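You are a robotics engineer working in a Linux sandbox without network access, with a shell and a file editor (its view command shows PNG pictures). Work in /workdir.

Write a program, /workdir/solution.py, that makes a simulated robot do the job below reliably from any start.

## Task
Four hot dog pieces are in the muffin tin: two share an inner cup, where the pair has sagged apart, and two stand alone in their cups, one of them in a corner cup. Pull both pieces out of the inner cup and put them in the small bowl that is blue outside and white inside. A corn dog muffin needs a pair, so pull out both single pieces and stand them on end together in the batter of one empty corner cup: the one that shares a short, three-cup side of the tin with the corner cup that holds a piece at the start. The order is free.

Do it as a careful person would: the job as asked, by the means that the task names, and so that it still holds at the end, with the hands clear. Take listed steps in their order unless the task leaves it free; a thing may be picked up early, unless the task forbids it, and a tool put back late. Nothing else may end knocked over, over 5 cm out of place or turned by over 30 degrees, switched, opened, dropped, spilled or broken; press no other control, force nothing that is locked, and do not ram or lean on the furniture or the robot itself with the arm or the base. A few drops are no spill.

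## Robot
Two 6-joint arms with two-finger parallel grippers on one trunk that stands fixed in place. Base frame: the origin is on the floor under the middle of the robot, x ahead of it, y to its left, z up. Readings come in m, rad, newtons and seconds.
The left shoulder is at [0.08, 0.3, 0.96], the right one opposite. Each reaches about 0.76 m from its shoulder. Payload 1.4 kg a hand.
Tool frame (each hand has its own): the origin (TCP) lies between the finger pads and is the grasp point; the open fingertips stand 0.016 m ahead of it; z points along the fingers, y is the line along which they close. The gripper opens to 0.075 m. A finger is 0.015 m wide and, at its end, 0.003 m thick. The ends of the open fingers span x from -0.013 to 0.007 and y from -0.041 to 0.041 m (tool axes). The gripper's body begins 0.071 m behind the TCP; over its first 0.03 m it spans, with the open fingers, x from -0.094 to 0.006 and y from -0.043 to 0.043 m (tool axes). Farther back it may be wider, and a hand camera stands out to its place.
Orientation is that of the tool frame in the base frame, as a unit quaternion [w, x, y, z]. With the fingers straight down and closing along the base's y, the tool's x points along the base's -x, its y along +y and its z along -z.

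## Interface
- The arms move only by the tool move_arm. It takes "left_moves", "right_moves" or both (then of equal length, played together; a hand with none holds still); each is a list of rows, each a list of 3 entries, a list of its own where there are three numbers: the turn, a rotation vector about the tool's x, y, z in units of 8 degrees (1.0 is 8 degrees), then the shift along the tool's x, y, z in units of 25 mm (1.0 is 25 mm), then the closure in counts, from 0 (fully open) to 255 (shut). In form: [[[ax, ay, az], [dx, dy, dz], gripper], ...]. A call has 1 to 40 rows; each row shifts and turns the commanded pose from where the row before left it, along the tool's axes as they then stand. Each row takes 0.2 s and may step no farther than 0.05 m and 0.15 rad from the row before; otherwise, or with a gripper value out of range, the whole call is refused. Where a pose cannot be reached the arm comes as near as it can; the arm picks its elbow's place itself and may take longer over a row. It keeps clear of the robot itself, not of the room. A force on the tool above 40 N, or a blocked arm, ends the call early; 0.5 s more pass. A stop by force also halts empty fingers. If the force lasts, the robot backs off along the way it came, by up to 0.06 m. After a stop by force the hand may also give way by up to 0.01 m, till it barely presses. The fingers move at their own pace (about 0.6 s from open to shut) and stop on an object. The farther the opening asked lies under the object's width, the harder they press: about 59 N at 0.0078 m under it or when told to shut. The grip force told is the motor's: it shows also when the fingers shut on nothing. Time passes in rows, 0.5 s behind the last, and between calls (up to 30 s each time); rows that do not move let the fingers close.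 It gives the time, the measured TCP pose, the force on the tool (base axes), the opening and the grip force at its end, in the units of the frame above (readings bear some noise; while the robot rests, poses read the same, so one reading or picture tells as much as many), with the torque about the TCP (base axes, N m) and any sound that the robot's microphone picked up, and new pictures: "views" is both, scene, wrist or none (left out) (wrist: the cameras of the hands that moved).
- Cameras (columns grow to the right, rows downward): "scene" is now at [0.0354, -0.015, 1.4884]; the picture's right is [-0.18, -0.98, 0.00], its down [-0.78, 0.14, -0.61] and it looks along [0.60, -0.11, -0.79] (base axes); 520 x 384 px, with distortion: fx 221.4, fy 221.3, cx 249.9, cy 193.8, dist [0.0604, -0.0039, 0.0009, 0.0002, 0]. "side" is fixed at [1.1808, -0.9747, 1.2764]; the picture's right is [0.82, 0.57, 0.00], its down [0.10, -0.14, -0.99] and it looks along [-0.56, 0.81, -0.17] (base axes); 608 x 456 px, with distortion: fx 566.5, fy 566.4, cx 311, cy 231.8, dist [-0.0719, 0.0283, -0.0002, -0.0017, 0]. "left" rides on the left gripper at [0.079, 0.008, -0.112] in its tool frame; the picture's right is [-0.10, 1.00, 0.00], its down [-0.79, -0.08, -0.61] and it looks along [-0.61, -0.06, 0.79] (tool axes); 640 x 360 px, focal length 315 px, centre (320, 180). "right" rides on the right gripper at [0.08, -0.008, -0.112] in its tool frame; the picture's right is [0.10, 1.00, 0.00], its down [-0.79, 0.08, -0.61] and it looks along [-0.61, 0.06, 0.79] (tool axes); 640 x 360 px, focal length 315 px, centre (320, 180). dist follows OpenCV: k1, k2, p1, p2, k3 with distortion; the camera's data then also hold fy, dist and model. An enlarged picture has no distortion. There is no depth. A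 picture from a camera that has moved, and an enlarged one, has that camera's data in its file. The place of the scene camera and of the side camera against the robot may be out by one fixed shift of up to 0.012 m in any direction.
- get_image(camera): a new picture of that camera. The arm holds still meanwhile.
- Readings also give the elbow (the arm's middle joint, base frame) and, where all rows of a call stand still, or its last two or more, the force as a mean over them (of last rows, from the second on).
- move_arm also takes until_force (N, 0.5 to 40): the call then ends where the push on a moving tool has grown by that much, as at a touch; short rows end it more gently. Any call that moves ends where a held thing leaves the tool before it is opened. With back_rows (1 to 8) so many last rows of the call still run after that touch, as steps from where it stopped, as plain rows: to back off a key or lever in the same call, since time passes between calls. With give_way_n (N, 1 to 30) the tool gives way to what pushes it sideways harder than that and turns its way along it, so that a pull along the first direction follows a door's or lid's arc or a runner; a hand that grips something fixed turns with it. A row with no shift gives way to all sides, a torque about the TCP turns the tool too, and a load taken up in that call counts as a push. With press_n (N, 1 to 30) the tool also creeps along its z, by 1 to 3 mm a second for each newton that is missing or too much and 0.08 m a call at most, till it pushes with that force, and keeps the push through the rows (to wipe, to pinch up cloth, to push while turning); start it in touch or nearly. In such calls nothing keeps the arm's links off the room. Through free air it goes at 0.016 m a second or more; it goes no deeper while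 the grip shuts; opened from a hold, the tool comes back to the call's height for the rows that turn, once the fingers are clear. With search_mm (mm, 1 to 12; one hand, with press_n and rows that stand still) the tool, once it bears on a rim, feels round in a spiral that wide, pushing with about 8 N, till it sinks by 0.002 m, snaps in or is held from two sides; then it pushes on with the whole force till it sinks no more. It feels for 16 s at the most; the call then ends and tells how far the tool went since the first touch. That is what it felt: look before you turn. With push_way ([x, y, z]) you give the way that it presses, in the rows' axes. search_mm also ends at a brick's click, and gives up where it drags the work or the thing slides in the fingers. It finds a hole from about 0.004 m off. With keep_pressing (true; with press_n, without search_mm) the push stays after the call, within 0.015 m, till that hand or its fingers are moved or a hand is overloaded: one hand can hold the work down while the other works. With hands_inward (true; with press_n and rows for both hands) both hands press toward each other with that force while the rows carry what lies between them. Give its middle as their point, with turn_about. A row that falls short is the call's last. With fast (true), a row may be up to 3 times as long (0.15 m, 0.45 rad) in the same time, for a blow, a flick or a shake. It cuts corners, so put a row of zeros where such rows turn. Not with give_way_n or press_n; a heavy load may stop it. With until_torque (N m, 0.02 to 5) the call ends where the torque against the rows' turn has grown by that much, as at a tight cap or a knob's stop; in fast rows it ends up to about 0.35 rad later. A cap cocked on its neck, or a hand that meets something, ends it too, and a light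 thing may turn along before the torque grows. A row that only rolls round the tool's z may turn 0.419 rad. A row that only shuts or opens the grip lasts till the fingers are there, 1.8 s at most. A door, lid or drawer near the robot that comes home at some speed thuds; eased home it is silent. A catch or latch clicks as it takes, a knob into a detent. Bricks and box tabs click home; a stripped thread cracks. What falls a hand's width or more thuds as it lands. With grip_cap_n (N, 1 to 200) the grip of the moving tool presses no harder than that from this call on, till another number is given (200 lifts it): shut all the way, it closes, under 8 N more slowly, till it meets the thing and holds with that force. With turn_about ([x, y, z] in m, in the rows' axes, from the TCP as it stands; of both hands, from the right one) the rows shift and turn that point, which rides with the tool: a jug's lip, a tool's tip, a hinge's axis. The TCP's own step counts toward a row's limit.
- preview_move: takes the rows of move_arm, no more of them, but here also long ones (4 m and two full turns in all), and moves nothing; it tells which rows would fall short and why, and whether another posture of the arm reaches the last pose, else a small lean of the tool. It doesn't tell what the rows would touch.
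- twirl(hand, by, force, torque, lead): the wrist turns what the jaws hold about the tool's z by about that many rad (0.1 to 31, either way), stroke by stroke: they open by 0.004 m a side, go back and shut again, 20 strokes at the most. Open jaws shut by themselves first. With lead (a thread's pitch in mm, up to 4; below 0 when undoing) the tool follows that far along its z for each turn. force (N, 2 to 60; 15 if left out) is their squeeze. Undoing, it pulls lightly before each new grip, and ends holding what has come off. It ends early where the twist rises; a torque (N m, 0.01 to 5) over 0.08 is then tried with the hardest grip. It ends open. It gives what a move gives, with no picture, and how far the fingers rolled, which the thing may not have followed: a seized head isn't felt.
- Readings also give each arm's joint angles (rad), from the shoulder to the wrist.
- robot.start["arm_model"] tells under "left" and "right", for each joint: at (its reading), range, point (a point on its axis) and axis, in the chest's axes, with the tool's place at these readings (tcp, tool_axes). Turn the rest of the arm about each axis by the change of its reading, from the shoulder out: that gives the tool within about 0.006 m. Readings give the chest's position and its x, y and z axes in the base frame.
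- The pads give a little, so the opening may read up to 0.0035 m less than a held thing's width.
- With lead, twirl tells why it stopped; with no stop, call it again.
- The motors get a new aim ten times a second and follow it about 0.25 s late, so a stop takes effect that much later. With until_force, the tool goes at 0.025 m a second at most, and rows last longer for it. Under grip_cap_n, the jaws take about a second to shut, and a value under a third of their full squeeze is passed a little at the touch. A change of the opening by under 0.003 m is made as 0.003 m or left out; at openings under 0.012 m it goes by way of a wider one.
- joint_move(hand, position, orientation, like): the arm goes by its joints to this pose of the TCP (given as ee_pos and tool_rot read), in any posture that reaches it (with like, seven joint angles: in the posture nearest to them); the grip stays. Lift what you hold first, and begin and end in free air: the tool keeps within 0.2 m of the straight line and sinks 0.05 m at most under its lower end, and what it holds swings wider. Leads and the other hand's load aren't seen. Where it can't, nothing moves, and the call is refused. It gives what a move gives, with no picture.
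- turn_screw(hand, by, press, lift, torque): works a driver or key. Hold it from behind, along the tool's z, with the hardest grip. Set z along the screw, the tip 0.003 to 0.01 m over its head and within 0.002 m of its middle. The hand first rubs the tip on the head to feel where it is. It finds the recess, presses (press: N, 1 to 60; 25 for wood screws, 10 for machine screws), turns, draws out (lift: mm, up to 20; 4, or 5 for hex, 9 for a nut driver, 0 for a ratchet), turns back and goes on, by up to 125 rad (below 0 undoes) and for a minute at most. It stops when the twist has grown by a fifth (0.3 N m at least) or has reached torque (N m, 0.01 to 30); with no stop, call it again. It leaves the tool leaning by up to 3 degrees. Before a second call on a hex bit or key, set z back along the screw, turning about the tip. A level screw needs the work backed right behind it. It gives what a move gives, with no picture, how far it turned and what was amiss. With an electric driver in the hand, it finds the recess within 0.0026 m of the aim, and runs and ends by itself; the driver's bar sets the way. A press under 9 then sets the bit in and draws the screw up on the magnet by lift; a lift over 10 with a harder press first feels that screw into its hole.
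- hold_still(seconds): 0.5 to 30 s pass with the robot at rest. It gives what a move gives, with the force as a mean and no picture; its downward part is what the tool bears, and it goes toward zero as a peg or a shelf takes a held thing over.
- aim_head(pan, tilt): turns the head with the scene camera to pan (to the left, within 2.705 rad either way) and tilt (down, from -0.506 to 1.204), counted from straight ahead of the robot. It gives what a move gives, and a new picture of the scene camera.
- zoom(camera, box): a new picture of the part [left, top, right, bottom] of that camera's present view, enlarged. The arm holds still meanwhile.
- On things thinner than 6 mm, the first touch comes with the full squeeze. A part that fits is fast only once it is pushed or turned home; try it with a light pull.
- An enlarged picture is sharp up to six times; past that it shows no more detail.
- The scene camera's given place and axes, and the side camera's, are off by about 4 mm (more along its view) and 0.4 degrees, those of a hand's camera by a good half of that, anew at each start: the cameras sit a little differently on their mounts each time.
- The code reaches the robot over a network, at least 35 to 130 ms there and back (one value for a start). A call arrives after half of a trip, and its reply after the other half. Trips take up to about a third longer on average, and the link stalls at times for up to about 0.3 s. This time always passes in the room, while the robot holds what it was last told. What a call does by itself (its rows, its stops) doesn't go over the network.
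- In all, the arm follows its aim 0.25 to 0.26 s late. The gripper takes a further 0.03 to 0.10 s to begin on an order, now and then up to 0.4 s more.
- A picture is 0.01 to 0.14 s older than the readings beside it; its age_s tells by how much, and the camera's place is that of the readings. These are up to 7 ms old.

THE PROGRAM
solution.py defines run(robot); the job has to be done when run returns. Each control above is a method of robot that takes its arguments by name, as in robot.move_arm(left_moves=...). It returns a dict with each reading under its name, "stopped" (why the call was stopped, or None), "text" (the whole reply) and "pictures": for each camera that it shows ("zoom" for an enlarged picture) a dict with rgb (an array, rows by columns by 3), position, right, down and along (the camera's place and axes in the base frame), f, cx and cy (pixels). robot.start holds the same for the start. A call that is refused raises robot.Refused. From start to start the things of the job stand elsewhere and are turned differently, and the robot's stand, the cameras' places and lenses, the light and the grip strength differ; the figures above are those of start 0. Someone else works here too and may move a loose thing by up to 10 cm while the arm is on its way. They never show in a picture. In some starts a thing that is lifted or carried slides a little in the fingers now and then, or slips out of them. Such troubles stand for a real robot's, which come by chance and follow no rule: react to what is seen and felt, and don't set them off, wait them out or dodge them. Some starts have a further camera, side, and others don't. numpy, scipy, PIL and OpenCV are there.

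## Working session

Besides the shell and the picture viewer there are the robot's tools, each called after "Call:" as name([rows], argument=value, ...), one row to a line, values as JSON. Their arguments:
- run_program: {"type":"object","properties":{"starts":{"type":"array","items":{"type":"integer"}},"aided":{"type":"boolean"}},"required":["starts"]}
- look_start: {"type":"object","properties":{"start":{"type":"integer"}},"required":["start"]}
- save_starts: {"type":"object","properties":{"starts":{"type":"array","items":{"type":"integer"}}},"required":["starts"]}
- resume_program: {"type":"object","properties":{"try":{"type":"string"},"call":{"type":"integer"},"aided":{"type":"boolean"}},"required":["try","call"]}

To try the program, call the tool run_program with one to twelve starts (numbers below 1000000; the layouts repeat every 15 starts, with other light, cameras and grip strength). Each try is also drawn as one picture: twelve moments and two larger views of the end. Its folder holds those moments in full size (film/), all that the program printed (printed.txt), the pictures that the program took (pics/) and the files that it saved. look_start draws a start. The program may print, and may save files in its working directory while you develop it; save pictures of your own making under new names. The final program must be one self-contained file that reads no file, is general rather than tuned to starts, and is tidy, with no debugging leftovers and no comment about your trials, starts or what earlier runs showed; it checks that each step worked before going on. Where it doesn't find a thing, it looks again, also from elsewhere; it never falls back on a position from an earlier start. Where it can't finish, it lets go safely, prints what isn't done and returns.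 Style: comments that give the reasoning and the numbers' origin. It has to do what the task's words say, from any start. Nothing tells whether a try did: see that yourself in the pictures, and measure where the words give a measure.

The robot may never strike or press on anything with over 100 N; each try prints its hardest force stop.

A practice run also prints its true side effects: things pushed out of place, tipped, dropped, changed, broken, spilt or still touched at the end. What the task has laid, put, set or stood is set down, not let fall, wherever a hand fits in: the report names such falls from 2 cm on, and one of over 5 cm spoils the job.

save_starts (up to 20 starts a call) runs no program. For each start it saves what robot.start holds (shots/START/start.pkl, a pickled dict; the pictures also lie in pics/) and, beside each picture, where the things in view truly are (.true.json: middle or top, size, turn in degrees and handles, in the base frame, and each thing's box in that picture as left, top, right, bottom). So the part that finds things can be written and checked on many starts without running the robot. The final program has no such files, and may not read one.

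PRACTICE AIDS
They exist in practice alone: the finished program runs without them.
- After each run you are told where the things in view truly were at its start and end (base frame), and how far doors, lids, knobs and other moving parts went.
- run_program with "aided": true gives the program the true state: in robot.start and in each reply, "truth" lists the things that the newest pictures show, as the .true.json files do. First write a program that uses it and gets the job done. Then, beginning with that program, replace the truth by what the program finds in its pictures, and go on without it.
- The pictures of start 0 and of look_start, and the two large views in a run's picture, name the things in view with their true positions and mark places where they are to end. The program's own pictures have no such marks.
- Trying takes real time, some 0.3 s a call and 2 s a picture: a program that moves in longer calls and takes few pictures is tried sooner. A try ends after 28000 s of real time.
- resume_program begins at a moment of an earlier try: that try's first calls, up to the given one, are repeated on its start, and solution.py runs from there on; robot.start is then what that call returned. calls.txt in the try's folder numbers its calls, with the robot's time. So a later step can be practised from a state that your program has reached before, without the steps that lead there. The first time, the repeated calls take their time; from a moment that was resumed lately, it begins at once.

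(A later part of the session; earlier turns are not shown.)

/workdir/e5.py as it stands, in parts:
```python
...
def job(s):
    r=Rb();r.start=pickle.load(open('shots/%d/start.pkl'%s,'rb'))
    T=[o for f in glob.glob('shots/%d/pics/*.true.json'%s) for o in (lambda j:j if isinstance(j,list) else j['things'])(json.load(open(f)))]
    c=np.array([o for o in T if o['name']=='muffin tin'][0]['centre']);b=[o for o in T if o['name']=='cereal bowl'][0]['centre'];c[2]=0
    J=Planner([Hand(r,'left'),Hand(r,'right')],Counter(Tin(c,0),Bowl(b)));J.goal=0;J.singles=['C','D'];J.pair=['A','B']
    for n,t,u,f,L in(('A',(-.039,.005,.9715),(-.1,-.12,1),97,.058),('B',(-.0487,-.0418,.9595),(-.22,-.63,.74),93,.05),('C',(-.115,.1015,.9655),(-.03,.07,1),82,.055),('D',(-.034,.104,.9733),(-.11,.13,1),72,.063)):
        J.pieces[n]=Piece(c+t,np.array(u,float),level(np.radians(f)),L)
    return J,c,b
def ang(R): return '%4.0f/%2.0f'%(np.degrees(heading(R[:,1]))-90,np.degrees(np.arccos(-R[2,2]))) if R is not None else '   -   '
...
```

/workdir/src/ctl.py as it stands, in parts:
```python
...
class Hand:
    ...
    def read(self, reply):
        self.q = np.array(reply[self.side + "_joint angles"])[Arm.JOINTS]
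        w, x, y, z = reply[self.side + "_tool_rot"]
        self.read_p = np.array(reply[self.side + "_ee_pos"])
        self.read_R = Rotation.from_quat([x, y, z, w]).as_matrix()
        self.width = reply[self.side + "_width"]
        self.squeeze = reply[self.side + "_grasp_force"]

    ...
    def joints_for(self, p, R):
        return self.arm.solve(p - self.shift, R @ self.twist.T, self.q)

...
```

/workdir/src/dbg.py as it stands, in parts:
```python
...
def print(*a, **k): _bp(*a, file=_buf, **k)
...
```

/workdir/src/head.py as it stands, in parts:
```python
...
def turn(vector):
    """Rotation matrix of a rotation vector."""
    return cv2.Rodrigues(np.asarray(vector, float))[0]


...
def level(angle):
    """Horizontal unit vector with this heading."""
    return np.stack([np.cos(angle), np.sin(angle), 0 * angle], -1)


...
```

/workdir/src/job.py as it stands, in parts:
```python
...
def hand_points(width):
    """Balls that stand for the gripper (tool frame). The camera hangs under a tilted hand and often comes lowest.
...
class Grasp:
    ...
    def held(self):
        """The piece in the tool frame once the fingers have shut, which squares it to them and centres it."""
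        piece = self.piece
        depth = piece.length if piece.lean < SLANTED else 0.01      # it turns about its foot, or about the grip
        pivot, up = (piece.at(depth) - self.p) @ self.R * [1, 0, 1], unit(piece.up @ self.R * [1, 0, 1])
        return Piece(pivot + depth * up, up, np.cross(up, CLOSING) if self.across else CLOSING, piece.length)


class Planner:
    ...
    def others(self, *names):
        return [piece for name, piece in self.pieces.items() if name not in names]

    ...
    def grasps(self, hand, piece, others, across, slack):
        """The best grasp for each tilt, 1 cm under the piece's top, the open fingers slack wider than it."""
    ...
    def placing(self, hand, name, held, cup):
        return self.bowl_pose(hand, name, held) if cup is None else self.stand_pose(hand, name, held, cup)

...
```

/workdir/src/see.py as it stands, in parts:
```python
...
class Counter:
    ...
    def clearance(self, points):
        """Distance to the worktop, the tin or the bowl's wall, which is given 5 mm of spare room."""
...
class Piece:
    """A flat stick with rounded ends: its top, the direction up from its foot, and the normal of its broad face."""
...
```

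```bash
cd /workdir && grep -vE "reg |^  bowl|jaws" runs/021_start13/log.txt | cut -c1-110
```

```text
      > A [-36 9 943] y 8.0 t 6 [0.913, 0.973]
      > cer [538 -195 944] y 176.0 t 0 [0.91, 0.978]
      > B [-46 -27 942] y 174.0 t 45 [0.92, 0.963]
      > C [-117 99 941] y 0.0 t 5 [0.913, 0.968]
      > D [-33 101 945] y -14.0 t 10 [0.913, 0.978]
      > muf [673 150 925] y 0.0 t 0 [0.91, 0.941]
 survey 1 #18 t=29 found 4
      A mid[-35 8 941] lean 9>-140 f96 L59 e2 dt3
      B mid[-44 -26 942] lean 41>-102 f89 L50 e2 dt-4
      C mid[-114 97 939] lean 9>148 f90 L55 e4 dt4
      D mid[-30 99 943] lean 13>149 f79 L63 e4 dt3
PICK #18 left A -> None [-40 9 962] 1/40 open 41 
   fit close 0.89 moved [0 1 0] mid[-35 9 941] lean 9>-137 f95 L59
   at#27 [-40 10 962] 1/40 err [0 0 0] q4 0.81
   grip w 8.7 F 4.4
      > A [-36 7 972] y 2.0 t 4 [0.943, 1.002]
      > A [-34 7 1032] y 1.0 t 10 [1.001, 1.062]
PUT #32 w 8.7 F 3.9
      > A [-140 -87 1031] y -3.0 t 1 [1.002, 1.06]
   fit hand 0.86 moved [-0 -0 -1] mid[-140 -87 1030] lean 2>148 f87 L59
      > A [-125 -90 1026] y -3.0 t 2 [0.997, 1.055]
      > A [-126 -89 975] y -3.0 t 3 [0.945, 1.004]
      > A [-127 -88 957] y -3.0 t 3 [0.927, 0.986]
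      > A [-127 -88 949] y -3.0 t 3 [0.92, 0.979]
      > A [-126 -88 945] y -3.0 t 3 [0.915, 0.974]
      > A [-126 -88 942] y -3.0 t 3 [0.912, 0.971]
   at#42 [-128 -86 964] -3/33 err [-0 -0 1] q4 0.96
 survey 2 #55 t=97 found 4
      A mid[-127 -91 942] lean 6>12 f87 L59 e2 dt3
      B mid[-44 -26 941] lean 42>-102 f90 L50 e2 dt-3
      C mid[-114 98 939] lean 9>160 f90 L55 e4 dt4
      D mid[-29 100 942] lean 13>148 f78 L63 e5 dt3
PICK #55 left A -> None [-128 -92 963] -3/40 open 36 
   fit close 0.87 moved [0 1 -1] mid[-127 -90 942] lean 6>2 f87 L59
   at#64 [-128 -91 963] -3/40 err [0 1 -1] q4 1.20
      > A [-127 -91 942] y -3.0 t 3 [0.913, 0.972]
   grip w 7.8 F 7.9
      > A [-127 -91 971] y -3.0 t 3 [0.941, 1.0]
      > A [-126 -92 1032] y -3.0 t 3 [1.003, 1.062]
PUT #77 w 7.8 F 8.2
      > A [-135 -89 1035] y -3.0 t 3 [1.005, 1.064]
   fit hand 0.80 moved [1 -1 0] mid[-136 -87 1034] lean 1>76 f86 L59
      > A [-127 -92 1034] y -2.0 t 4 [1.005, 1.064]
      > A [-127 -91 969] y -2.0 t 3 [0.94, 0.999]
      > A [-127 -91 957] y -2.0 t 3 [0.928, 0.987]
      > A [-127 -91 950] y -2.0 t 4 [0.92, 0.979]
      > A [-126 -90 944] y -2.0 t 4 [0.914, 0.973]
   at#86 [-129 -86 956] -3/46 err [-0 -0 0] q4 1.41
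 survey 3 #99 t=167 found 4
      A mid[-127 -95 942] lean 4>88 f92 L59 e4 dt1
      B mid[-44 -26 942] lean 41>-102 f91 L50 e2 dt-4
      C mid[-114 98 939] lean 8>150 f90 L55 e4 dt3
      D mid[-30 100 943] lean 13>150 f77 L63 e4 dt3
PICK #99 left A -> None [-129 -96 963] 4/45 open 40 
   fit close 0.80 moved [-0 2 -1] mid[-127 -93 941] lean 3>85 f92 L59
   at#106 [-129 -95 963] 4/45 err [-2 1 1] q4 1.27
      > A [-126 -94 942] y -2.0 t 8 [0.912, 0.972]
   grip w 7.8 F 7.3
      > A [-126 -96 969] y 4.0 t 4 [0.94, 0.999]
      > A [-126 -95 1027] y 4.0 t 4 [0.997, 1.057]
PUT #118 w 7.8 F 6.5
      > A [-134 -89 1024] y -2.0 t 4 [0.995, 1.054]
   fit hand 0.80 moved [1 0 0] mid[-138 -87 1026] lean 1>1 f86 L59
      > A [-124 -90 1028] y -2.0 t 5 [0.999, 1.058]
      > A [-123 -88 966] y -2.0 t 5 [0.937, 0.996]
      > A [-123 -88 956] y -2.0 t 5 [0.926, 0.986]
      > A [-122 -89 950] y -2.0 t 5 [0.92, 0.98]
      > A [-122 -87 942] y -2.0 t 5 [0.912, 0.972]
   at#126 [-129 -87 959] -3/45 err [0 0 1] q4 1.38
 survey 4 #139 t=230 found 4
      A mid[-122 -92 942] lean 6>121 f90 L59 e4 dt1
      B mid[-44 -26 941] lean 41>-104 f90 L50 e3 dt-4
      C mid[-114 98 939] lean 9>162 f90 L55 e4 dt4
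      D mid[-30 100 943] lean 12>147 f78 L63 e4 dt2
PICK #139 left A -> None [-126 -94 962] -3/50 open 41 
   fit close 0.81 moved [0 2 -1] mid[-122 -90 941] lean 4>134 f89 L59
   at#148 [-126 -93 962] -3/50 err [0 1 -0] q4 1.47
      > A [-122 -91 942] y -3.0 t 8 [0.912, 0.973]
   grip w 7.8 F 3.4
      > A [-124 -91 968] y -2.0 t 5 [0.938, 0.997]
      > A [-123 -92 1028] y -3.0 t 5 [0.999, 1.058]
PUT #159 w 7.8 F 3.5
      > A [-136 -88 1028] y -2.0 t 3 [0.999, 1.058]
      > A [-136 -88 1031] y -2.0 t 3 [1.001, 1.06]
   fit hand 0.78 moved [0 0 -1] mid[-138 -86 1032] lean 1>13 f86 L59
      > A [-126 -92 1029] y -2.0 t 3 [1.0, 1.059]
      > A [-125 -90 967] y -2.0 t 3 [0.938, 0.997]
      > A [-125 -89 955] y -2.0 t 3 [0.926, 0.985]
      > A [-124 -89 950] y -2.0 t 3 [0.921, 0.98]
      > A [-124 -89 942] y -2.0 t 3 [0.912, 0.971]
   at#167 [-129 -87 959] -3/47 err [1 -1 1] q4 1.43
 survey 5 #180 t=297 found 4
      A mid[-125 -93 942] lean 4>91 f92 L59 e4 dt1
      B mid[-44 -26 941] lean 42>-104 f90 L50 e3 dt-3
      C mid[-114 98 939] lean 9>162 f90 L55 e4 dt4
      D mid[-30 100 943] lean 13>148 f78 L63 e4 dt3
PICK #180 left A -> None [-128 -95 962] 4/45 open 40 
   fit close 0.81 moved [-0 2 -1] mid[-125 -91 941] lean 2>89 f92 L59
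   at#188 [-128 -93 962] 4/45 err [1 1 1] q4 1.27
      > A [-124 -92 942] y -2.0 t 7 [0.912, 0.972]
   grip w 7.5 F 3.4
      > A [-125 -93 966] y 5.0 t 4 [0.936, 0.995]
      > A [-125 -92 1027] y 5.0 t 4 [0.998, 1.057]
PUT #199 w 7.5 F 3.8
      > A [-137 -89 1027] y -2.0 t 4 [0.997, 1.056]
   fit hand 0.79 moved [0 -0 -0] mid[-139 -87 1027] lean 1>15 f86 L59
      > A [-128 -88 1026] y -2.0 t 4 [0.996, 1.055]
      > A [-125 -88 967] y -2.0 t 5 [0.937, 0.997]
      > A [-125 -88 956] y -2.0 t 5 [0.926, 0.985]
      > A [-125 -88 949] y -1.0 t 5 [0.919, 0.979]
      > A [-124 -88 944] y -2.0 t 5 [0.914, 0.974]
   at#207 [-129 -87 960] -3/45 err [1 -0 1] q4 1.37
 survey 6 #220 t=362 found 4
      A mid[-125 -91 942] lean 4>95 f91 L59 e4 dt-1
      B mid[-44 -26 941] lean 42>-102 f89 L50 e3 dt-3
      C mid[-114 99 939] lean 10>167 f90 L55 e4 dt5
      D mid[-29 100 942] lean 13>152 f77 L63 e5 dt3
PICK #220 left A -> None [-128 -93 962] 4/45 open 40 
   fit close 0.78 moved [-0 2 -1] mid[-125 -90 941] lean 3>96 f92 L59
   at#229 [-128 -92 962] 4/45 err [1 1 0] q4 1.28
      > A [-124 -91 942] y 4.0 t 5 [0.912, 0.972]
   grip w 7.5 F 4.5
      > A [-126 -89 969] y 5.0 t 5 [0.939, 0.999]
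      > A [-125 -89 1030] y 5.0 t 5 [1.0, 1.06]
PUT #241 w 7.5 F 4.1
      > A [-137 -88 1028] y -2.0 t 5 [0.999, 1.058]
   fit hand 0.78 moved [0 -0 -0] mid[-139 -86 1029] lean 1>14 f86 L59
      > A [-125 -88 1030] y -2.0 t 5 [1.001, 1.06]
      > A [-125 -88 965] y -2.0 t 5 [0.935, 0.995]
      > A [-125 -88 958] y -2.0 t 5 [0.928, 0.988]
      > A [-124 -89 948] y -2.0 t 6 [0.918, 0.978]
      > A [-123 -88 943] y -2.0 t 6 [0.913, 0.972]
   at#249 [-129 -87 956] -3/45 err [-0 -0 1] q4 1.38
 survey 7 #262 t=428 found 4
      A mid[-124 -92 942] lean 6>122 f92 L59 e4 dt-0
      B mid[-44 -26 941] lean 42>-103 f89 L50 e3 dt-3
      C mid[-114 98 939] lean 9>159 f90 L55 e4 dt4
      D mid[-29 100 943] lean 13>148 f78 L63 e4 dt3
PICK #262 left A -> None [-128 -94 963] 4/48 open 42 
   fit close 0.78 moved [-0 2 -1] mid[-124 -90 941] lean 4>134 f92 L59
   at#275 [-128 -93 963] 4/48 err [-0 -0 -1] q4 1.34
      > A [-124 -92 943] y -2.0 t 11 [0.912, 0.973]
   grip w 7.5 F 5.8
      > A [-125 -93 967] y 5.0 t 6 [0.937, 0.997]
      > A [-124 -94 1025] y 5.0 t 7 [0.995, 1.055]
PUT #286 w 7.5 F 5.9
      > A [-168 -334 1020] y -45.0 t 18 [0.989, 1.05]
   fit hand 0.78 moved [0 -0 0] mid[-170 -333 1019] lean 14>130 f44 L59
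      > A [-128 -337 1026] y -45.0 t 23 [0.996, 1.057]
      > A [-130 -337 967] y -45.0 t 18 [0.936, 0.998]
      > A [-131 -336 950] y -45.0 t 18 [0.919, 0.98]
   at#291 [-132 -328 970] -46/60 err [-2 1 1] q4 0.77
      > A [-122 -342 947] y -38.0 t 2 [0.918, 0.977]
 survey 8 #304 t=501 found 3
      B mid[-44 -26 941] lean 42>-103 f90 L50 e2 dt-3
      C mid[-114 97 939] lean 9>144 f91 L55 e3 dt4
      D mid[-30 99 943] lean 13>148 f79 L63 e4 dt3
PICK #304 left B -> 0 [-47 -15 960] -11/40 open 75 
   fit close 0.95 moved [0 1 -0] mid[-44 -25 941] lean 42>-103 f89 L50
   at#314 [-47 -14 963] -11/40 err [-0 0 1] q4 0.87
      > B [-45 -21 946] y 174.0 t 20 [0.92, 0.971]
      > B [-45 -18 946] y 174.0 t 10 [0.921, 0.972]
   grip w 7.8 F 3.5
      > B [-47 -17 972] y 169.0 t 6 [0.946, 0.997]
      > B [-44 -18 1031] y 169.0 t 11 [1.005, 1.057]
PUT #326 w 7.8 F 2.8
      > B [-141 -87 1035] y 177.0 t 5 [1.01, 1.06]
   fit hand 0.71 moved [-1 0 -2] mid[-140 -86 1037] lean 1>-65 f86 L51
      > B [-131 -88 1030] y 177.0 t 5 [1.005, 1.056]
      > B [-130 -87 961] y 177.0 t 5 [0.936, 0.986]
      > B [-129 -86 948] y 177.0 t 5 [0.922, 0.973]
      > B [-129 -87 942] y 177.0 t 5 [0.917, 0.967]
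      > B [-128 -87 937] y 177.0 t 4 [0.912, 0.962]
   at#336 [-130 -87 952] -3/39 err [2 -0 1] q4 1.23
 survey 9 #349 t=574 found 3
      B mid[-128 -87 936] lean 8>54 f89 L50 e2 dt7
      C mid[-114 98 939] lean 9>155 f91 L55 e4 dt4
      D mid[-29 100 942] lean 13>149 f78 L63 e5 dt3
PICK #349 right B -> None [-132 -89 958] 7/48 open 42 
   fit close 0.87 moved [0 -1 -0] mid[-128 -88 936] lean 8>52 f90 L50
   at#357 [-132 -90 958] 7/48 err [-0 0 0] q4 0.85
   grip w 7.5 F 5.8
      > B [-129 -88 967] y -173.0 t 2 [0.942, 0.992]
      > B [-126 -86 1031] y -172.0 t 7 [1.006, 1.057]
PUT #368 w 7.5 F 5.7
      > B [-167 -360 1029] y 178.0 t 8 [1.003, 1.055]
   fit hand 0.76 moved [0 1 -1] mid[-166 -362 1028] lean 3>-152 f88 L51
      > B [-148 -336 1026] y -137.0 t 12 [1.0, 1.053]
      > B [-149 -337 975] y -138.0 t 12 [0.949, 1.001]
      > B [-149 -337 962] y -137.0 t 12 [0.936, 0.988]
      > B [-147 -337 955] y -137.0 t 12 [0.929, 0.982]
      > B [-147 -336 951] y -137.0 t 12 [0.925, 0.977]
      > B [-146 -337 946] y -138.0 t 12 [0.92, 0.972]
   at#377 [-152 -345 968] 42/60 err [-0 1 -2] q4 1.96
      > B [-142 -333 943] y -139.0 t 2 [0.918, 0.968]
 survey 10 #390 t=647 found 2
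      C mid[-115 97 940] lean 10>140 f93 L55 e3 dt5
      D mid[-31 99 943] lean 12>139 f79 L63 e3 dt2
PICK #390 left C -> 0 [-121 94 962] 2/38 open 43 
   fit close 0.91 moved [1 2 -1] mid[-114 99 939] lean 9>144 f92 L55
   at#398 [-120 96 962] 2/38 err [-0 0 0] q4 1.47
      > C [-116 95 941] y 0.0 t 8 [0.913, 0.968]
      > C [-116 94 941] y 1.0 t 2 [0.913, 0.968]
   grip w 8.4 F 7.4
      > C [-118 94 966] y 3.0 t 1 [0.939, 0.994]
      > C [-119 94 1023] y 3.0 t 1 [0.995, 1.05]
PUT #404 w 8.4 F 7.2
      > C [-136 -78 1022] y -3.0 t 1 [0.995, 1.05]
   fit hand 0.85 moved [-1 -1 -1] mid[-135 -79 1021] lean 4>156 f86 L56
      > C [-128 -79 1022] y -3.0 t 2 [0.994, 1.049]
      > C [-129 -79 963] y -3.0 t 5 [0.935, 0.991]
      > C [-129 -79 951] y -3.0 t 5 [0.923, 0.979]
      > C [-128 -79 941] y -3.0 t 5 [0.913, 0.969]
   at#413 [-128 -76 963] -3/31 err [-0 -0 0] q4 0.92
 survey 11 #426 t=704 found 2
      C mid[-128 -81 940] lean 5>11 f88 L55 e2 dt-0
      D mid[-30 99 943] lean 13>148 f78 L63 e4 dt3
PICK #426 left D -> 0 [-37 99 965] -12/45 open 41 
   fit close 0.91 moved [1 1 0] mid[-29 100 943] lean 13>150 f77 L63
   at#432 [-37 100 965] -12/45 err [-2 -1 1] q4 1.15
      > D [-34 96 945] y -15.0 t 13 [0.912, 0.978]
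   grip w 8.7 F 4.2
      > D [-36 94 971] y -11.0 t 10 [0.939, 1.004]
      > D [-35 94 1022] y -11.0 t 9 [0.989, 1.054]
PUT #437 w 8.7 F 3.9
      > D [-142 -102 1025] y -4.0 t 2 [0.993, 1.056]
   fit hand 0.85 moved [-0 -0 -1] mid[-142 -102 1025] lean 3>162 f85 L64
      > D [-131 -104 1019] y -3.0 t 3 [0.987, 1.051]
      > D [-131 -103 962] y -2.0 t 2 [0.93, 0.994]
      > D [-131 -103 954] y -2.0 t 2 [0.922, 0.985]
      > D [-129 -102 944] y -2.0 t 1 [0.912, 0.975]
   at#444 [-130 -100 970] -3/33 err [-1 -0 1] q4 0.88
 survey 12 #457 t=756 found 2
      C mid[-130 -81 941] lean 9>-15 f102 L55 e2 dt4
      D mid[-130 -105 945] lean 2>124 f76 L63 e2 dt-0
   gap 13.2
PRESS #457
   at#465 [-132 -93 962] -11/35 err [-0 -1 0] q4 1.10
      > C [-130 -88 940] y -8.0 t 15 [0.912, 0.968]
      > C [-130 -89 940] y -10.0 t 8 [0.912, 0.969]
 survey 13 #481 t=798 found 2
      C mid[-132 -88 939] lean 8>-80 f108 L55 e2 dt1
      D mid[-130 -104 945] lean 2>73 f76 L63 e2 dt-0
   gap 2.6
Done.
END calls 481 t 798.2 cpu 102 C[-131 -87 940] t7 D[-130 -102 945] t2
```

```bash
cd /workdir && cat e5.py; grep -E "reg |PICK|PUT" runs/021_start13/log.txt | cut -c1-130 | head -40; ls runs/021_start13
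```

```text
exec(''.join(open('src/%s.py'%n).read() for n in('head','see','ctl','job')))
import pickle,json,glob,time,sys
np.set_printoptions(suppress=True,precision=3,linewidth=200)
class Rb: pass
def job(s):
    r=Rb();r.start=pickle.load(open('shots/%d/start.pkl'%s,'rb'))
    T=[o for f in glob.glob('shots/%d/pics/*.true.json'%s) for o in (lambda j:j if isinstance(j,list) else j['things'])(json.load(open(f)))]
    c=np.array([o for o in T if o['name']=='muffin tin'][0]['centre']);b=[o for o in T if o['name']=='cereal bowl'][0]['centre'];c[2]=0
    J=Planner([Hand(r,'left'),Hand(r,'right')],Counter(Tin(c,0),Bowl(b)));J.goal=0;J.singles=['C','D'];J.pair=['A','B']
    for n,t,u,f,L in(('A',(-.039,.005,.9715),(-.1,-.12,1),97,.058),('B',(-.0487,-.0418,.9595),(-.22,-.63,.74),93,.05),('C',(-.115,.1015,.9655),(-.03,.07,1),82,.055),('D',(-.034,.104,.9733),(-.11,.13,1),72,.063)):
        J.pieces[n]=Piece(c+t,np.array(u,float),level(np.radians(f)),L)
    return J,c,b
def ang(R): return '%4.0f/%2.0f'%(np.degrees(heading(R[:,1]))-90,np.degrees(np.arccos(-R[2,2]))) if R is not None else '   -   '
def play(J,c,n,out):
    for k in range(4):
        t0=time.time();g,cup=J.plan(n)
        if g is None: out.append('%s NONE'%n);return False
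        held=g.held();cost,p,R=J.placing(g.hand,n,held,cup)
        pl=held.displaced(R,p)
        out.append('%s %s%s o%.0f %s>%s %s c%.1f l%.0f %.1fs'%(n,g.hand.side[0],'X'*g.across,g.opening*1e3,ang(g.R),cup,ang(R),cost,np.degrees(pl.lean),time.time()-t0))
        if cup is None: J.in_bowl.append(pl.foot-J.counter.bowl.centre);del J.pieces[n];return True
        J.pieces[n]=pl
        if cup==0 and n in 'CD' and pl.lean<UPRIGHT: return True
def one(s):
    J,c,b=job(s);out=[]
    for n in 'ABCD': play(J,c,n,out)
    g=J.press_plan() if len(J.pieces)==2 else None
    return '%d %s %s\n    '%(s,c[:2],b[:2])+'\n    '.join(out)+'\n    press '+(g.hand.side[0]+ang(g.R) if g else 'NONE')
if __name__=='__main__':
    from multiprocessing import Pool
    with Pool(4) as P:
        for o in P.imap(one,[int(a) for a in sys.argv[1:]] or range(15)): print(o)
PICK #18 left A -> None [-40 9 962] 1/40 open 41 
   reg l Tin True q0.69 d[-0 -1 1] r[-1.7  1.3  0.2] shift [4 6 -2]
PUT #32 w 8.7 F 3.9
   reg l Tin True q0.60 d[1 0 -2] r[-0.4 -0.  -0.4] shift [3 6 -1]
PICK #55 left A -> None [-128 -92 963] -3/40 open 36 
   reg l Tin True q0.63 d[1 -1 -1] r[-2.   1.8  0.2] shift [4 6 0]
PUT #77 w 7.8 F 8.2
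   reg l Tin True q0.57 d[1 -2 1] r[ 0.2 -0.5  0.6] shift [3 8 -0]
PICK #99 left A -> None [-129 -96 963] 4/45 open 40 
   reg l Tin True q0.54 d[1 -1 -1] r[-2.6  2.1 -0. ] shift [4 6 -0]
PUT #118 w 7.8 F 6.5
   reg l Tin True q0.56 d[2 1 1] r[ 0.3 -0.9  0.6] shift [2 5 -1]
PICK #139 left A -> None [-126 -94 962] -3/50 open 41 
   reg l Tin True q0.60 d[-0 -1 1] r[-2.   2.  -0.1] shift [5 6 -2]
PUT #159 w 7.8 F 3.5
   reg l Tin True q0.53 d[3 -0 -1] r[ 0.2 -0.6  0.6] shift [2 6 -1]
PICK #180 left A -> None [-128 -95 962] 4/45 open 40 
   reg l Tin True q0.56 d[1 -1 -1] r[-2.3  2.   0.2] shift [4 6 -0]
PUT #199 w 7.5 F 3.8
   reg l Tin True q0.56 d[2 1 0] r[ 0.3 -0.9  0.7] shift [2 5 -1]
PICK #220 left A -> None [-128 -93 962] 4/45 open 40 
   reg l Tin True q0.56 d[1 -1 -0] r[-2.3  2.   0.2] shift [4 6 -0]
PUT #241 w 7.5 F 4.1
   reg l Tin True q0.56 d[2 0 1] r[ 0.3 -0.9  0.7] shift [1 6 -1]
PICK #262 left A -> None [-128 -94 963] 4/48 open 42 
   reg l Tin True q0.56 d[0 -1 -0] r[-2.3  2.1  0.2] shift [4 7 -1]
PUT #286 w 7.5 F 5.9
   reg l Bowl True q0.67 d[-2 0 7] r[-0.5 -1.9 -0. ] shift [6 6 -8]
PICK #304 left B -> 0 [-47 -15 960] -11/40 open 75 
   reg l Tin True q0.71 d[-1 -1 2] r[-1.2  1.3  0.1] shift [5 6 -3]
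PUT #326 w 7.8 F 2.8
   reg l Tin True q0.59 d[2 0 -2] r[-0.6  0.2  0.3] shift [4 6 -1]
PICK #349 right B -> None [-132 -89 958] 7/48 open 42 
   reg r Tin True q0.55 d[2 0 1] r[ 0.4  0.5 -0.3] shift [3 2 -1]
PUT #368 w 7.5 F 5.7
   reg r Bowl True q0.91 d[-1 0 -0] r[-0.8  0.4  0. ] shift [4 2 -1]
PICK #390 left C -> 0 [-121 94 962] 2/38 open 43 
   reg l Tin True q0.65 d[0 -1 1] r[-1.7  1.1 -0. ] shift [4 5 -2]
PUT #404 w 8.4 F 7.2
   reg l Tin True q0.62 d[0 -0 -1] r[-0.5  0.2 -0.1] shift [3 6 -1]
calls.txt
film
film.png
log.txt
pics
printed.txt
solution.py
sv01.pkl
sv02.pkl
sv03.pkl
sv04.pkl
sv05.pkl
sv06.pkl
sv07.pkl
sv08.pkl
sv09.pkl
sv10.pkl
sv11.pkl
sv12.pkl
sv13.pkl
```

```bash
cd /workdir && nproc && cat > e12.py <<'E'
exec(open('e5.py').read().split("if __name__")[0])
J,c,b=job(13)
J.hands[0].shift=np.array([.004,.006,-.002])
J.pieces['A']=Piece(c+[-.127,-.092,.9715],np.array([.05,0,1.]),level(np.radians(87)),.059)
for h in J.hands:
    print(h.side)
    gs=[o for across in(False,) for sl in (.024,) for o in J.grasps(h,J.pieces['A'],J.others('A'),across,sl)]
    for cost,g in gs:
        row=[]
        for tw in (0,-2,2):
            h.twist=turn(np.radians([0,tw,0]))
            pc,p,R=J.placing(h,'A',g.held(),None)
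            row.append('%.1f %s'%(pc,ang(R)))
        h.twist=np.eye(3)
        print('%.1f'%cost,ang(g.R),*row,sep=' | ')
E
python3 e12.py
```

```text
2
left
1.9 |  -19/28 | inf  -91/10 | inf  -91/10 | 1.3  -46/55
0.4 |  -11/30 | inf  -91/10 | inf  -91/10 | 1.6  -46/55
0.0 |   -4/32 | inf  -91/10 | inf  -91/10 | 2.1  -46/55
0.0 |   -4/35 | inf  -91/10 | inf  -91/10 | inf  -91/10
0.0 |   -4/38 | inf  -91/10 | inf  -91/10 | inf  -91/10
0.0 |   -4/40 | inf  -91/10 | inf  -91/10 | inf  -91/10
0.1 |   -4/43 | 0.5  -46/60 | 1.9  -46/60 | 0.1  -46/60
0.1 |   -4/45 | 0.7  -46/60 | inf  -91/10 | 0.2  -46/60
0.2 |   -4/48 | 1.0  -46/60 | inf  -91/10 | 0.3  -46/60
0.3 |   -4/50 | 1.3  -46/60 | inf  -91/10 | 0.4  -46/60
0.4 |   -4/52 | 1.7  -46/60 | inf  -91/10 | 0.6  -46/60
0.5 |   -4/55 | 2.1  -46/60 | inf  -91/10 | 0.8  -46/60
0.7 |   -4/58 | 1.0  -61/65 | 1.1  -46/65 | 1.0  -61/65
0.8 |   -4/60 | 1.1  -46/65 | 1.2  -46/65 | 1.1  -31/65
1.2 |   -4/63 | 1.2  -46/65 | 1.4  -46/65 | 1.2  -61/65
2.4 |   -4/65 | 1.4  -46/65 | 1.7  -46/65 | 1.4  -61/65
right
3.2 |   29/40 | 0.1  -33/55 | 0.1  -33/55 | 0.1  -33/55
1.3 |   21/43 | 0.1  -33/55 | 0.1  -33/55 | 0.1  -33/55
0.6 |   14/45 | 0.2   57/60 | 0.2   57/60 | 0.2   57/60
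0.4 |    6/48 | 0.2  -33/60 | 0.2  -33/60 | 0.2  -33/60
0.4 |    6/50 | 0.3  -18/60 | 0.3  -18/60 | 0.3  -18/60
0.4 |   -1/52 | 0.3  -18/60 | 0.3  -18/60 | 0.3  -18/60
0.5 |   -1/55 | 0.5  -33/60 | 0.5  -33/60 | 0.5  -33/60
0.7 |   -1/58 | 0.6  -33/60 | 0.6  -33/60 | 0.6  -33/60
0.8 |   -1/60 | 0.7   12/60 | 0.7   12/60 | 0.7   12/60
1.2 |   -1/63 | 0.8  -33/60 | 0.8  -33/60 | 0.8  -33/60
2.4 |   -1/65 | 1.0   42/60 | 1.0   42/60 | 1.0   42/60
```

```bash
cd /workdir && cat >> e12.py <<'E'
h=J.hands[0]
print(h.arm.low,h.arm.high)
for cost,g in J.grasps(h,J.pieces['A'],J.others('A'),False,.024)[6:14]:
    pc,p,R=J.placing(h,'A',g.held(),None)
    print(pc,h.joints_for(p[None],R[None]))
    pts,rad=hand_points(.025); P=p+pts@R.T; gp=J.counter.clearance(P)-rad; print('   ',gp[:64].min(),gp[64:].min())
E
python3 e12.py | tail -17
```

```text
[-2.533 -1.486  0.5   -1.486  0.085 -2.009] [2.969 2.009 3.004 1.486 3.057 2.009]
0.5227291702539729 (array([[ 0.789,  0.989,  0.725,  0.38 ,  1.559, -0.007]]), array([0.]))
    -0.0006073398388834863 0.011979083381070637
0.7160667519531633 (array([[ 0.789,  1.002,  0.701,  0.392,  1.559, -0.007]]), array([0.]))
    0.00013356537074574095 0.012189849323542055
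0.9649899478803952 (array([[ 0.789,  1.015,  0.675,  0.404,  1.559, -0.007]]), array([0.]))
    0.0008684608828279485 0.012403078572268663
1.2783411137242315 (array([[ 0.789,  1.028,  0.649,  0.417,  1.559, -0.007]]), array([0.]))
    0.0015892438076722274 0.01254463077438943
1.6603540816426443 (array([[ 0.789,  1.043,  0.621,  0.431,  1.559, -0.007]]), array([0.]))
    0.002291108449025505 0.012654362377265622
2.128935748196083 (array([[ 0.789,  1.058,  0.591,  0.445,  1.559, -0.007]]), array([0.]))
    0.002971570313594573 0.012540376600895893
0.9993900375593866 (array([[ 0.777,  0.943,  0.872,  0.208,  1.311, -0.124]]), array([0.]))
    -0.001076581889815748 0.006574787732922598
1.1036627019785894 (array([[ 0.788,  0.943,  0.876,  0.188,  1.558, -0.006]]), array([0.]))
    -0.00020872168072762296 0.006557062633284634
```

```bash
cd /workdir && for s in 2 8; do echo "=== $s"; grep -E "PICK|PUT|PRESS|!!|Setback|grip|at#|gap|END" runs/021_start$s/log.txt | cut -c1-110; done; echo; tail -42 runs/021_start8/log.txt | cut -c1-110
```

```text
=== 2
PICK #21 left A -> 0 [-40 9 962] 0/50 open 41 
   at#31 [-40 10 962] 0/50 err [1 -0 3] q4 0.83
   grip w 8.8 F 4.3
PUT #36 w 8.8 F 3.6
   at#44 [-129 -86 963] -3/45 err [-0 -0 1] q4 1.02
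PICK #57 right A -> None [-127 -95 964] 10/52 open 37 
   at#67 [-128 -94 964] 10/52 err [-0 0 3] q4 0.76
   grip w 8.7 F 3.6
PUT #72 w 8.7 F 3.9
   at#81 [-102 -268 972] 0/60 err [-1 -0 -1] q4 1.44
PICK #94 left B -> 0 [-48 -15 958] -12/48 open 75 
   at#101 [-47 -14 961] -12/48 err [-0 -0 0] q4 0.75
   grip w 8.6 F 5.6
PUT #110 w 8.6 F 5.5
   at#118 [-131 -87 952] -3/48 err [1 1 1] q4 1.19
PICK #131 right B -> None [-132 -91 959] 3/55 open 40 
   at#141 [-131 -92 959] 3/55 err [-0 -1 2] q4 0.81
   !! call 147 stopped in row 1 (right hand): the held thing left the tool; the comma
   !! call 157 stopped in row 1 (right hand): the held thing left the tool; the comma
   grip w 8.1 F 7.4
PUT #160 w 8.1 F 7.2
   at#167 [-110 -296 973] -15/60 err [-1 0 0] q4 1.45
PICK #180 left C -> 0 [-122 94 962] 0/45 open 44 
   at#193 [-121 95 962] 0/45 err [0 -1 1] q4 1.45
   grip w 8.7 F 3.5
PUT #200 w 8.7 F 3.9
   at#208 [-127 -76 963] -11/39 err [-0 -0 -1] q4 0.82
PICK #221 left D -> 0 [-37 99 964] -13/50 open 41 
   at#231 [-36 100 964] -13/50 err [-0 -0 1] q4 1.01
   !! call 233 stopped in row 1 (left hand): the held thing left the tool; the comman
   grip w 8.8 F 3.3
PUT #236 w 8.8 F 3.7
   at#246 [-132 -104 966] -18/38 err [1 -0 0] q4 0.75
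   gap 12.6
PRESS #259
   at#269 [-131 -95 962] -27/40 err [1 -0 1] q4 0.96
   gap 1.0
END calls 285 t 476.0 cpu 67 C[-128 -90 940] t8 D[-133 -104 949] t1
=== 8
PICK #20 left A -> 0 [-40 11 962] 2/48 open 44 
   at#28 [-40 12 962] 2/48 err [-0 0 1] q4 0.95
   grip w 9.0 F 5.0
PUT #33 w 9.0 F 4.3
   at#42 [-129 -87 963] -2/39 err [1 -0 -0] q4 0.86
PICK #55 right A -> None [-128 -88 964] 0/40 open 34 
   at#71 [-128 -87 964] 0/40 err [0 -0 0] q4 0.78
   grip w 8.6 F 4.1
PUT #76 w 8.6 F 4.8
   at#84 [-96 -328 973] -9/60 err [-0 0 -0] q4 1.80
PICK #97 left B -> 0 [-48 -14 959] -10/45 open 75 
   at#107 [-48 -14 962] -10/45 err [1 0 1] q4 0.89
   grip w 8.6 F 5.8
PUT #113 w 8.6 F 5.3
   at#123 [-131 -87 951] -2/41 err [1 -0 2] q4 0.99
PICK #136 right B -> None [-130 -92 961] 0/38 open 43 
   at#144 [-130 -93 961] 0/38 err [-0 -0 -2] q4 0.72
   grip w 8.6 F 5.2
PUT #149 w 8.6 F 6.2
   at#157 [-87 -297 968] -24/55 err [1 -1 1] q4 1.51
PICK #170 left C -> 0 [-121 96 962] 9/45 open 39 
   at#177 [-121 98 962] 9/45 err [-1 -0 1] q4 1.58
   grip w 8.6 F 4.1
PUT #182 w 8.6 F 4.0
   at#192 [-129 -77 964] -2/38 err [0 0 5] q4 0.83
PICK #205 left D -> 0 [-37 100 964] -12/52 open 40 
   at#212 [-37 101 964] -12/52 err [-0 0 1] q4 1.39
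   grip w 8.6 F 4.6
PUT #217 w 8.6 F 4.3
   at#227 [-130 -98 968] -10/40 err [-1 -1 7] q4 0.85
   gap 11.5
PRESS #240
   at#247 [-131 -89 962] -17/38 err [-1 -1 1] q4 0.90
   gap 2.4
END calls 263 t 425.9 cpu 62 C[-129 -85 944] t7 D[-129 -99 954] t3

 survey 6 #205 t=331 found 2
  bowl [602 -239] red 1024 in 2
      C mid[-125 -79 944] lean 5>-13 f86 L55 e1 dt-0
      D mid[-29 100 942] lean 14>154 f77 L64 e5 dt4
PICK #205 left D -> 0 [-37 100 964] -12/52 open 40 
   reg l Tin True q0.67 d[-0 1 6] r[-2.  -0.5 -0.3] shift [12 -0 -8]
   fit close 0.90 moved [0 0 0] mid[-29 101 943] lean 14>155 f76 L64
   at#212 [-37 101 964] -12/52 err [-0 0 1] q4 1.39
      > D [-34 97 945] y -12.0 t 9 [0.913, 0.978]
     jaws #214 8.1 -> 8.6 F 4.3
   grip w 8.6 F 4.6
      > D [-35 97 972] y -12.0 t 9 [0.939, 1.005]
      > D [-34 97 1030] y -12.0 t 10 [0.998, 1.063]
PUT #217 w 8.6 F 4.3
      > D [-138 -97 1030] y -10.0 t 1 [0.999, 1.062]
   reg l Tin True q0.63 d[1 -3 -1] r[-1.5  0.3  0.2] shift [11 3 -7]
   fit hand 0.87 moved [-0 -0 -1] mid[-136 -98 1027] lean 4>160 f79 L64
      > D [-130 -101 1022] y -10.0 t 2 [0.99, 1.054]
      > D [-131 -100 968] y -9.0 t 4 [0.936, 1.0]
      > D [-132 -99 961] y -9.0 t 4 [0.929, 0.993]
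      > D [-130 -100 958] y -9.0 t 3 [0.926, 0.99]
      > D [-129 -100 954] y -9.0 t 3 [0.922, 0.986]
      > D [-130 -100 950] y -9.0 t 3 [0.918, 0.982]
      > D [-131 -100 955] y -9.0 t 3 [0.923, 0.987]
   at#227 [-130 -98 968] -10/40 err [-1 -1 7] q4 0.85
 survey 7 #240 t=385 found 2
  bowl [602 -239] red 1023 in 2
      C mid[-128 -78 944] lean 12>-18 f102 L55 e3 dt7
      D mid[-132 -102 953] lean 3>41 f73 L64 e3 dt1
   gap 11.5
PRESS #240
   reg l Tin True q0.69 d[-0 -2 3] r[-2.2  0.6  0.4] shift [11 4 -5]
   at#247 [-131 -89 962] -17/38 err [-1 -1 1] q4 0.90
      > C [-128 -84 944] y -4.0 t 16 [0.916, 0.971]
      > C [-130 -86 944] y -6.0 t 6 [0.916, 0.971]
 survey 8 #263 t=426 found 2
  bowl [602 -239] red 1023 in 2
      C mid[-129 -86 942] lean 9>-81 f100 L55 e2 dt2
      D mid[-130 -101 952] lean 4>-9 f77 L64 e3 dt1
   gap 2.4
Done.
END calls 263 t 425.9 cpu 62 C[-129 -85 944] t7 D[-129 -99 954] t3
```

```bash
cd /workdir && grep -E "PICK|Setback" runs/021_start28/log.txt | cut -c1-110; grep -B26 -A12 "Setback" runs/021_start28/log.txt | cut -c1-110; tail -22 runs/021_start28/log.txt | cut -c1-110
```

```text
PICK #18 left A -> None [-40 10 962] 0/40 open 43 
PICK #54 left A -> None [-128 -90 963] 3/40 open 36 
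Setback: the fingers met nothing
PICK #90 left A -> None [-129 -92 962] 10/40 open 34 
PICK #136 left B -> 0 [-46 -14 959] -12/40 open 75 
PICK #173 right B -> None [-133 -89 955] 6/48 open 38 
PICK #207 left C -> 0 [-120 96 963] 1/35 open 41 
PICK #244 left D -> 0 [-36 100 965] -13/45 open 41 
   fit hand 0.83 moved [1 -0 1] mid[-139 -92 1035] lean 5>159 f92 L58
      > A [-125 -91 1032] y 3.0 t 4 [1.002, 1.061]
      > A [-127 -87 968] y 4.0 t 4 [0.938, 0.997]
      > A [-127 -88 956] y 4.0 t 4 [0.926, 0.986]
      > A [-126 -88 953] y 4.0 t 3 [0.923, 0.982]
      > A [-126 -88 946] y 4.0 t 3 [0.916, 0.975]
      > A [-125 -88 943] y 4.0 t 3 [0.913, 0.972]
   at#41 [-130 -86 962] 3/32 err [-0 -0 -0] q4 0.90
 survey 2 #54 t=95 found 4
  bowl [540 -205] red 0 in 0
      A mid[-127 -90 942] lean 7>15 f92 L59 e2 dt3
      B mid[-44 -26 941] lean 42>-104 f88 L50 e2 dt-3
      C mid[-113 98 939] lean 9>142 f87 L55 e4 dt4
      D mid[-29 99 943] lean 12>142 f76 L63 e5 dt2
PICK #54 left A -> None [-128 -90 963] 3/40 open 36 
   reg l Tin True q0.62 d[2 -1 -2] r[-2.3  1.9  0.2] shift [1 -6 1]
   fit close 0.88 moved [-0 1 -1] mid[-128 -89 942] lean 6>7 f91 L59
   at#61 [-128 -89 963] 3/40 err [-2 0 1] q4 1.14
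      > A [-127 -91 942] y 4.0 t 3 [0.913, 0.972]
     jaws #63 8.1 -> 7.0 F 27.0
     jaws #67 7.8 -> 8.8 F 0.1
     jaws #70 7.4 -> 7.7 F 0.2
     jaws #72 11.6 -> 11.9 F 0.0
     jaws #73 6.9 -> 5.9 F 37.5
     jaws #75 11.9 -> 11.9 F 0.0
     jaws #76 7.2 -> 7.7 F 0.1
Setback: the fingers met nothing
 survey 3 #90 t=150 found 4
  bowl [540 -206] red 0 in 0
      A mid[-128 -92 941] lean 6>12 f97 L59 e3 dt3
      B mid[-43 -25 941] lean 43>-103 f86 L50 e3 dt-2
      C mid[-112 99 938] lean 8>156 f86 L55 e5 dt3
      D mid[-28 100 943] lean 13>146 f79 L63 e5 dt3
PICK #90 left A -> None [-129 -92 962] 10/40 open 34 
   reg l Tin True q0.59 d[1 -0 -1] r[-2.2  1.9  0.2] shift [2 -6 0]
   fit close 0.79 moved [0 1 -0] mid[-128 -91 940] lean 6>9 f97 L59
   at#100 [-129 -92 962] 10/40 err [0 0 -0] q4 1.07
     jaws #102 8.1 -> 7.4 F 0.4
     jaws #105 7.8 -> 8.5 F 0.2
      > D [-135 -102 961] y -3.0 t 2 [0.929, 0.993]
      > D [-134 -102 955] y -3.0 t 1 [0.923, 0.986]
      > D [-133 -102 951] y -3.0 t 2 [0.919, 0.983]
   at#268 [-132 -100 963] -4/33 err [-0 0 1] q4 0.92
 survey 8 #281 t=454 found 2
  bowl [539 -205] red 899 in 2
      C mid[-127 -80 943] lean 1>-126 f88 L55 e1 dt-3
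      D mid[-136 -103 951] lean 1>-8 f77 L63 e2 dt-1
   gap 13.8
PRESS #281
   reg l Tin True q0.71 d[1 -0 1] r[-0.1  0.5  0.3] shift [1 -5 -0]
   at#289 [-134 -91 962] -20/35 err [0 -0 1] q4 1.13
      > C [-132 -87 940] y -9.0 t 17 [0.912, 0.968]
      > C [-135 -87 941] y -12.0 t 19 [0.912, 0.97]
      > D [-132 -102 949] y -15.0 t 8 [0.917, 0.982]
 survey 9 #305 t=495 found 2
  bowl [539 -205] red 894 in 2
      C mid[-133 -88 940] lean 12>-162 f87 L55 e3 dt-4
      D mid[-130 -102 950] lean 2>81 f69 L63 e1 dt-6
   gap 0.0
Done.
END calls 305 t 495.0 cpu 72 C[-133 -85 941] t16 D[-131 -102 949] t8
```

```bash
cd /workdir && grep -E "PICK|jaws|grip|PUT" runs/021_start28/log.txt | cut -c1-110; grep -hE "jaws .* F" runs/021_*/log.txt | awk '{f=$NF; if(f>15) print}' | wc -l;  grep -hE "jaws .* F" runs/021_*/log.txt | wc -l; grep -hE "jaws .* F" runs/021_*/log.txt | awk '{f=$NF; if(f>15) print}'; sed -n 60,80p runs/021_start28/calls.txt | cut -c1-200
```

```text
PICK #18 left A -> None [-40 10 962] 0/40 open 43 
     jaws #28 8.1 -> 8.8 F 4.3
   grip w 8.8 F 4.0
PUT #31 w 8.8 F 4.7
PICK #54 left A -> None [-128 -90 963] 3/40 open 36 
     jaws #63 8.1 -> 7.0 F 27.0
     jaws #67 7.8 -> 8.8 F 0.1
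     jaws #70 7.4 -> 7.7 F 0.2
     jaws #72 11.6 -> 11.9 F 0.0
     jaws #73 6.9 -> 5.9 F 37.5
     jaws #75 11.9 -> 11.9 F 0.0
     jaws #76 7.2 -> 7.7 F 0.1
PICK #90 left A -> None [-129 -92 962] 10/40 open 34 
     jaws #102 8.1 -> 7.4 F 0.4
     jaws #105 7.8 -> 8.5 F 0.2
     jaws #108 7.4 -> 7.2 F 1.7
     jaws #110 11.6 -> 11.2 F 0.0
     jaws #111 6.9 -> 7.0 F 2.8
   grip w 7.0 F 3.2
PUT #114 w 7.0 F 3.4
PICK #136 left B -> 0 [-46 -14 959] -12/40 open 75 
     jaws #149 8.1 -> 8.6 F 5.8
   grip w 8.6 F 4.9
PUT #152 w 8.6 F 5.9
PICK #173 right B -> None [-133 -89 955] 6/48 open 38 
     jaws #183 8.1 -> 8.6 F 4.0
   grip w 8.6 F 4.0
PUT #186 w 8.6 F 3.4
PICK #207 left C -> 0 [-120 96 963] 1/35 open 41 
     jaws #218 8.1 -> 8.8 F 4.4
   grip w 8.8 F 4.5
PUT #221 w 8.8 F 4.3
PICK #244 left D -> 0 [-36 100 965] -13/45 open 41 
     jaws #255 8.1 -> 8.6 F 3.7
   grip w 8.6 F 4.4
PUT #258 w 8.6 F 4.1
10
103
     jaws #111 7.8 -> 6.9 F 31.4
     jaws #237 7.4 -> 6.6 F 36.0
     jaws #319 8.1 -> 7.2 F 33.3
     jaws #143 8.1 -> 7.5 F 29.6
     jaws #147 7.8 -> 7.3 F 30.2
     jaws #151 8.1 -> 7.4 F 26.8
     jaws #195 8.1 -> 8.1 F 27.3
     jaws #63 8.1 -> 7.0 F 27.0
     jaws #73 6.9 -> 5.9 F 37.5
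     jaws #105 8.1 -> 7.9 F 29.0
60 108.3 s move_arm
61 109.3 s move_arm
62 111.1 s move_arm
63 111.9 s move_arm
64 113.0 s hold_still
65 114.1 s hold_still
66 115.1 s move_arm
67 116.9 s move_arm
68 118.0 s hold_still
69 118.8 s move_arm
70 119.6 s move_arm
71 120.7 s hold_still
72 121.5 s move_arm
73 122.3 s move_arm
74 123.4 s hold_still
75 124.6 s move_arm
76 125.4 s move_arm
77 126.5 s hold_still
78 127.5 s move_arm
79 129.3 s move_arm
80 130.9 s move_arm
```

```bash
cd /workdir && grep -hE "at#" runs/0{17,18,21}_*/log.txt | sed -E 's/.*err \[([-0-9]+) ([-0-9]+) ([-0-9]+)\].*/\3/' | sort -n | uniq -c; grep -E "at#" runs/0{17,18,21}_*/log.txt | grep -E "err \[[-0-9]+ [-0-9]+ ([4-9]|-[4-9]|[1-9][0-9])\]"; grep -hE "at#" runs/0{17,18,21}_*/log.txt | sed -E 's/.*err \[([-0-9]+) ([-0-9]+) ([-0-9]+)\].*/\1/' | sort -n | uniq -c
```

```text
     17 -2
     56 -1
     56 -0
     69 0
    134 1
     26 2
     15 3
      6 4
      3 5
      1 6
      1 7
runs/017_start0/log.txt:   at#224 [-132 -99 966] -8/44 err [-1 0 4] q4 0.87
runs/018_start17/log.txt:   at#43 [-130 -87 960] -3/44 err [-0 1 5] q4 0.97
runs/018_start20/log.txt:   at#229 [-152 8 964] -15/20 err [3 -0 6] q4 0.82
runs/018_start21/log.txt:   at#66 [-127 -88 966] -3/38 err [1 0 5] q4 0.91
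runs/018_start24/log.txt:   at#265 [-109 -103 959] -5/32 err [-0 -0 4] q4 0.63
runs/018_start25/log.txt:   at#65 [-20 -201 926] 42/43 err [0 -0 4] q4 0.84
runs/021_start28/log.txt:   at#231 [-129 -76 960] -4/29 err [-0 0 4] q4 0.83
runs/021_start6/log.txt:   at#114 [16 -313 959] 37/50 err [3 0 4] q4 1.11
runs/021_start7/log.txt:   at#30 [-40 11 961] 5/50 err [1 2 4] q4 0.72
runs/021_start8/log.txt:   at#192 [-129 -77 964] -2/38 err [0 0 5] q4 0.83
runs/021_start8/log.txt:   at#227 [-130 -98 968] -10/40 err [-1 -1 7] q4 0.85
      5 -2
     68 -1
    135 -0
     98 0
     70 1
      5 2
      2 3
      1 4
```

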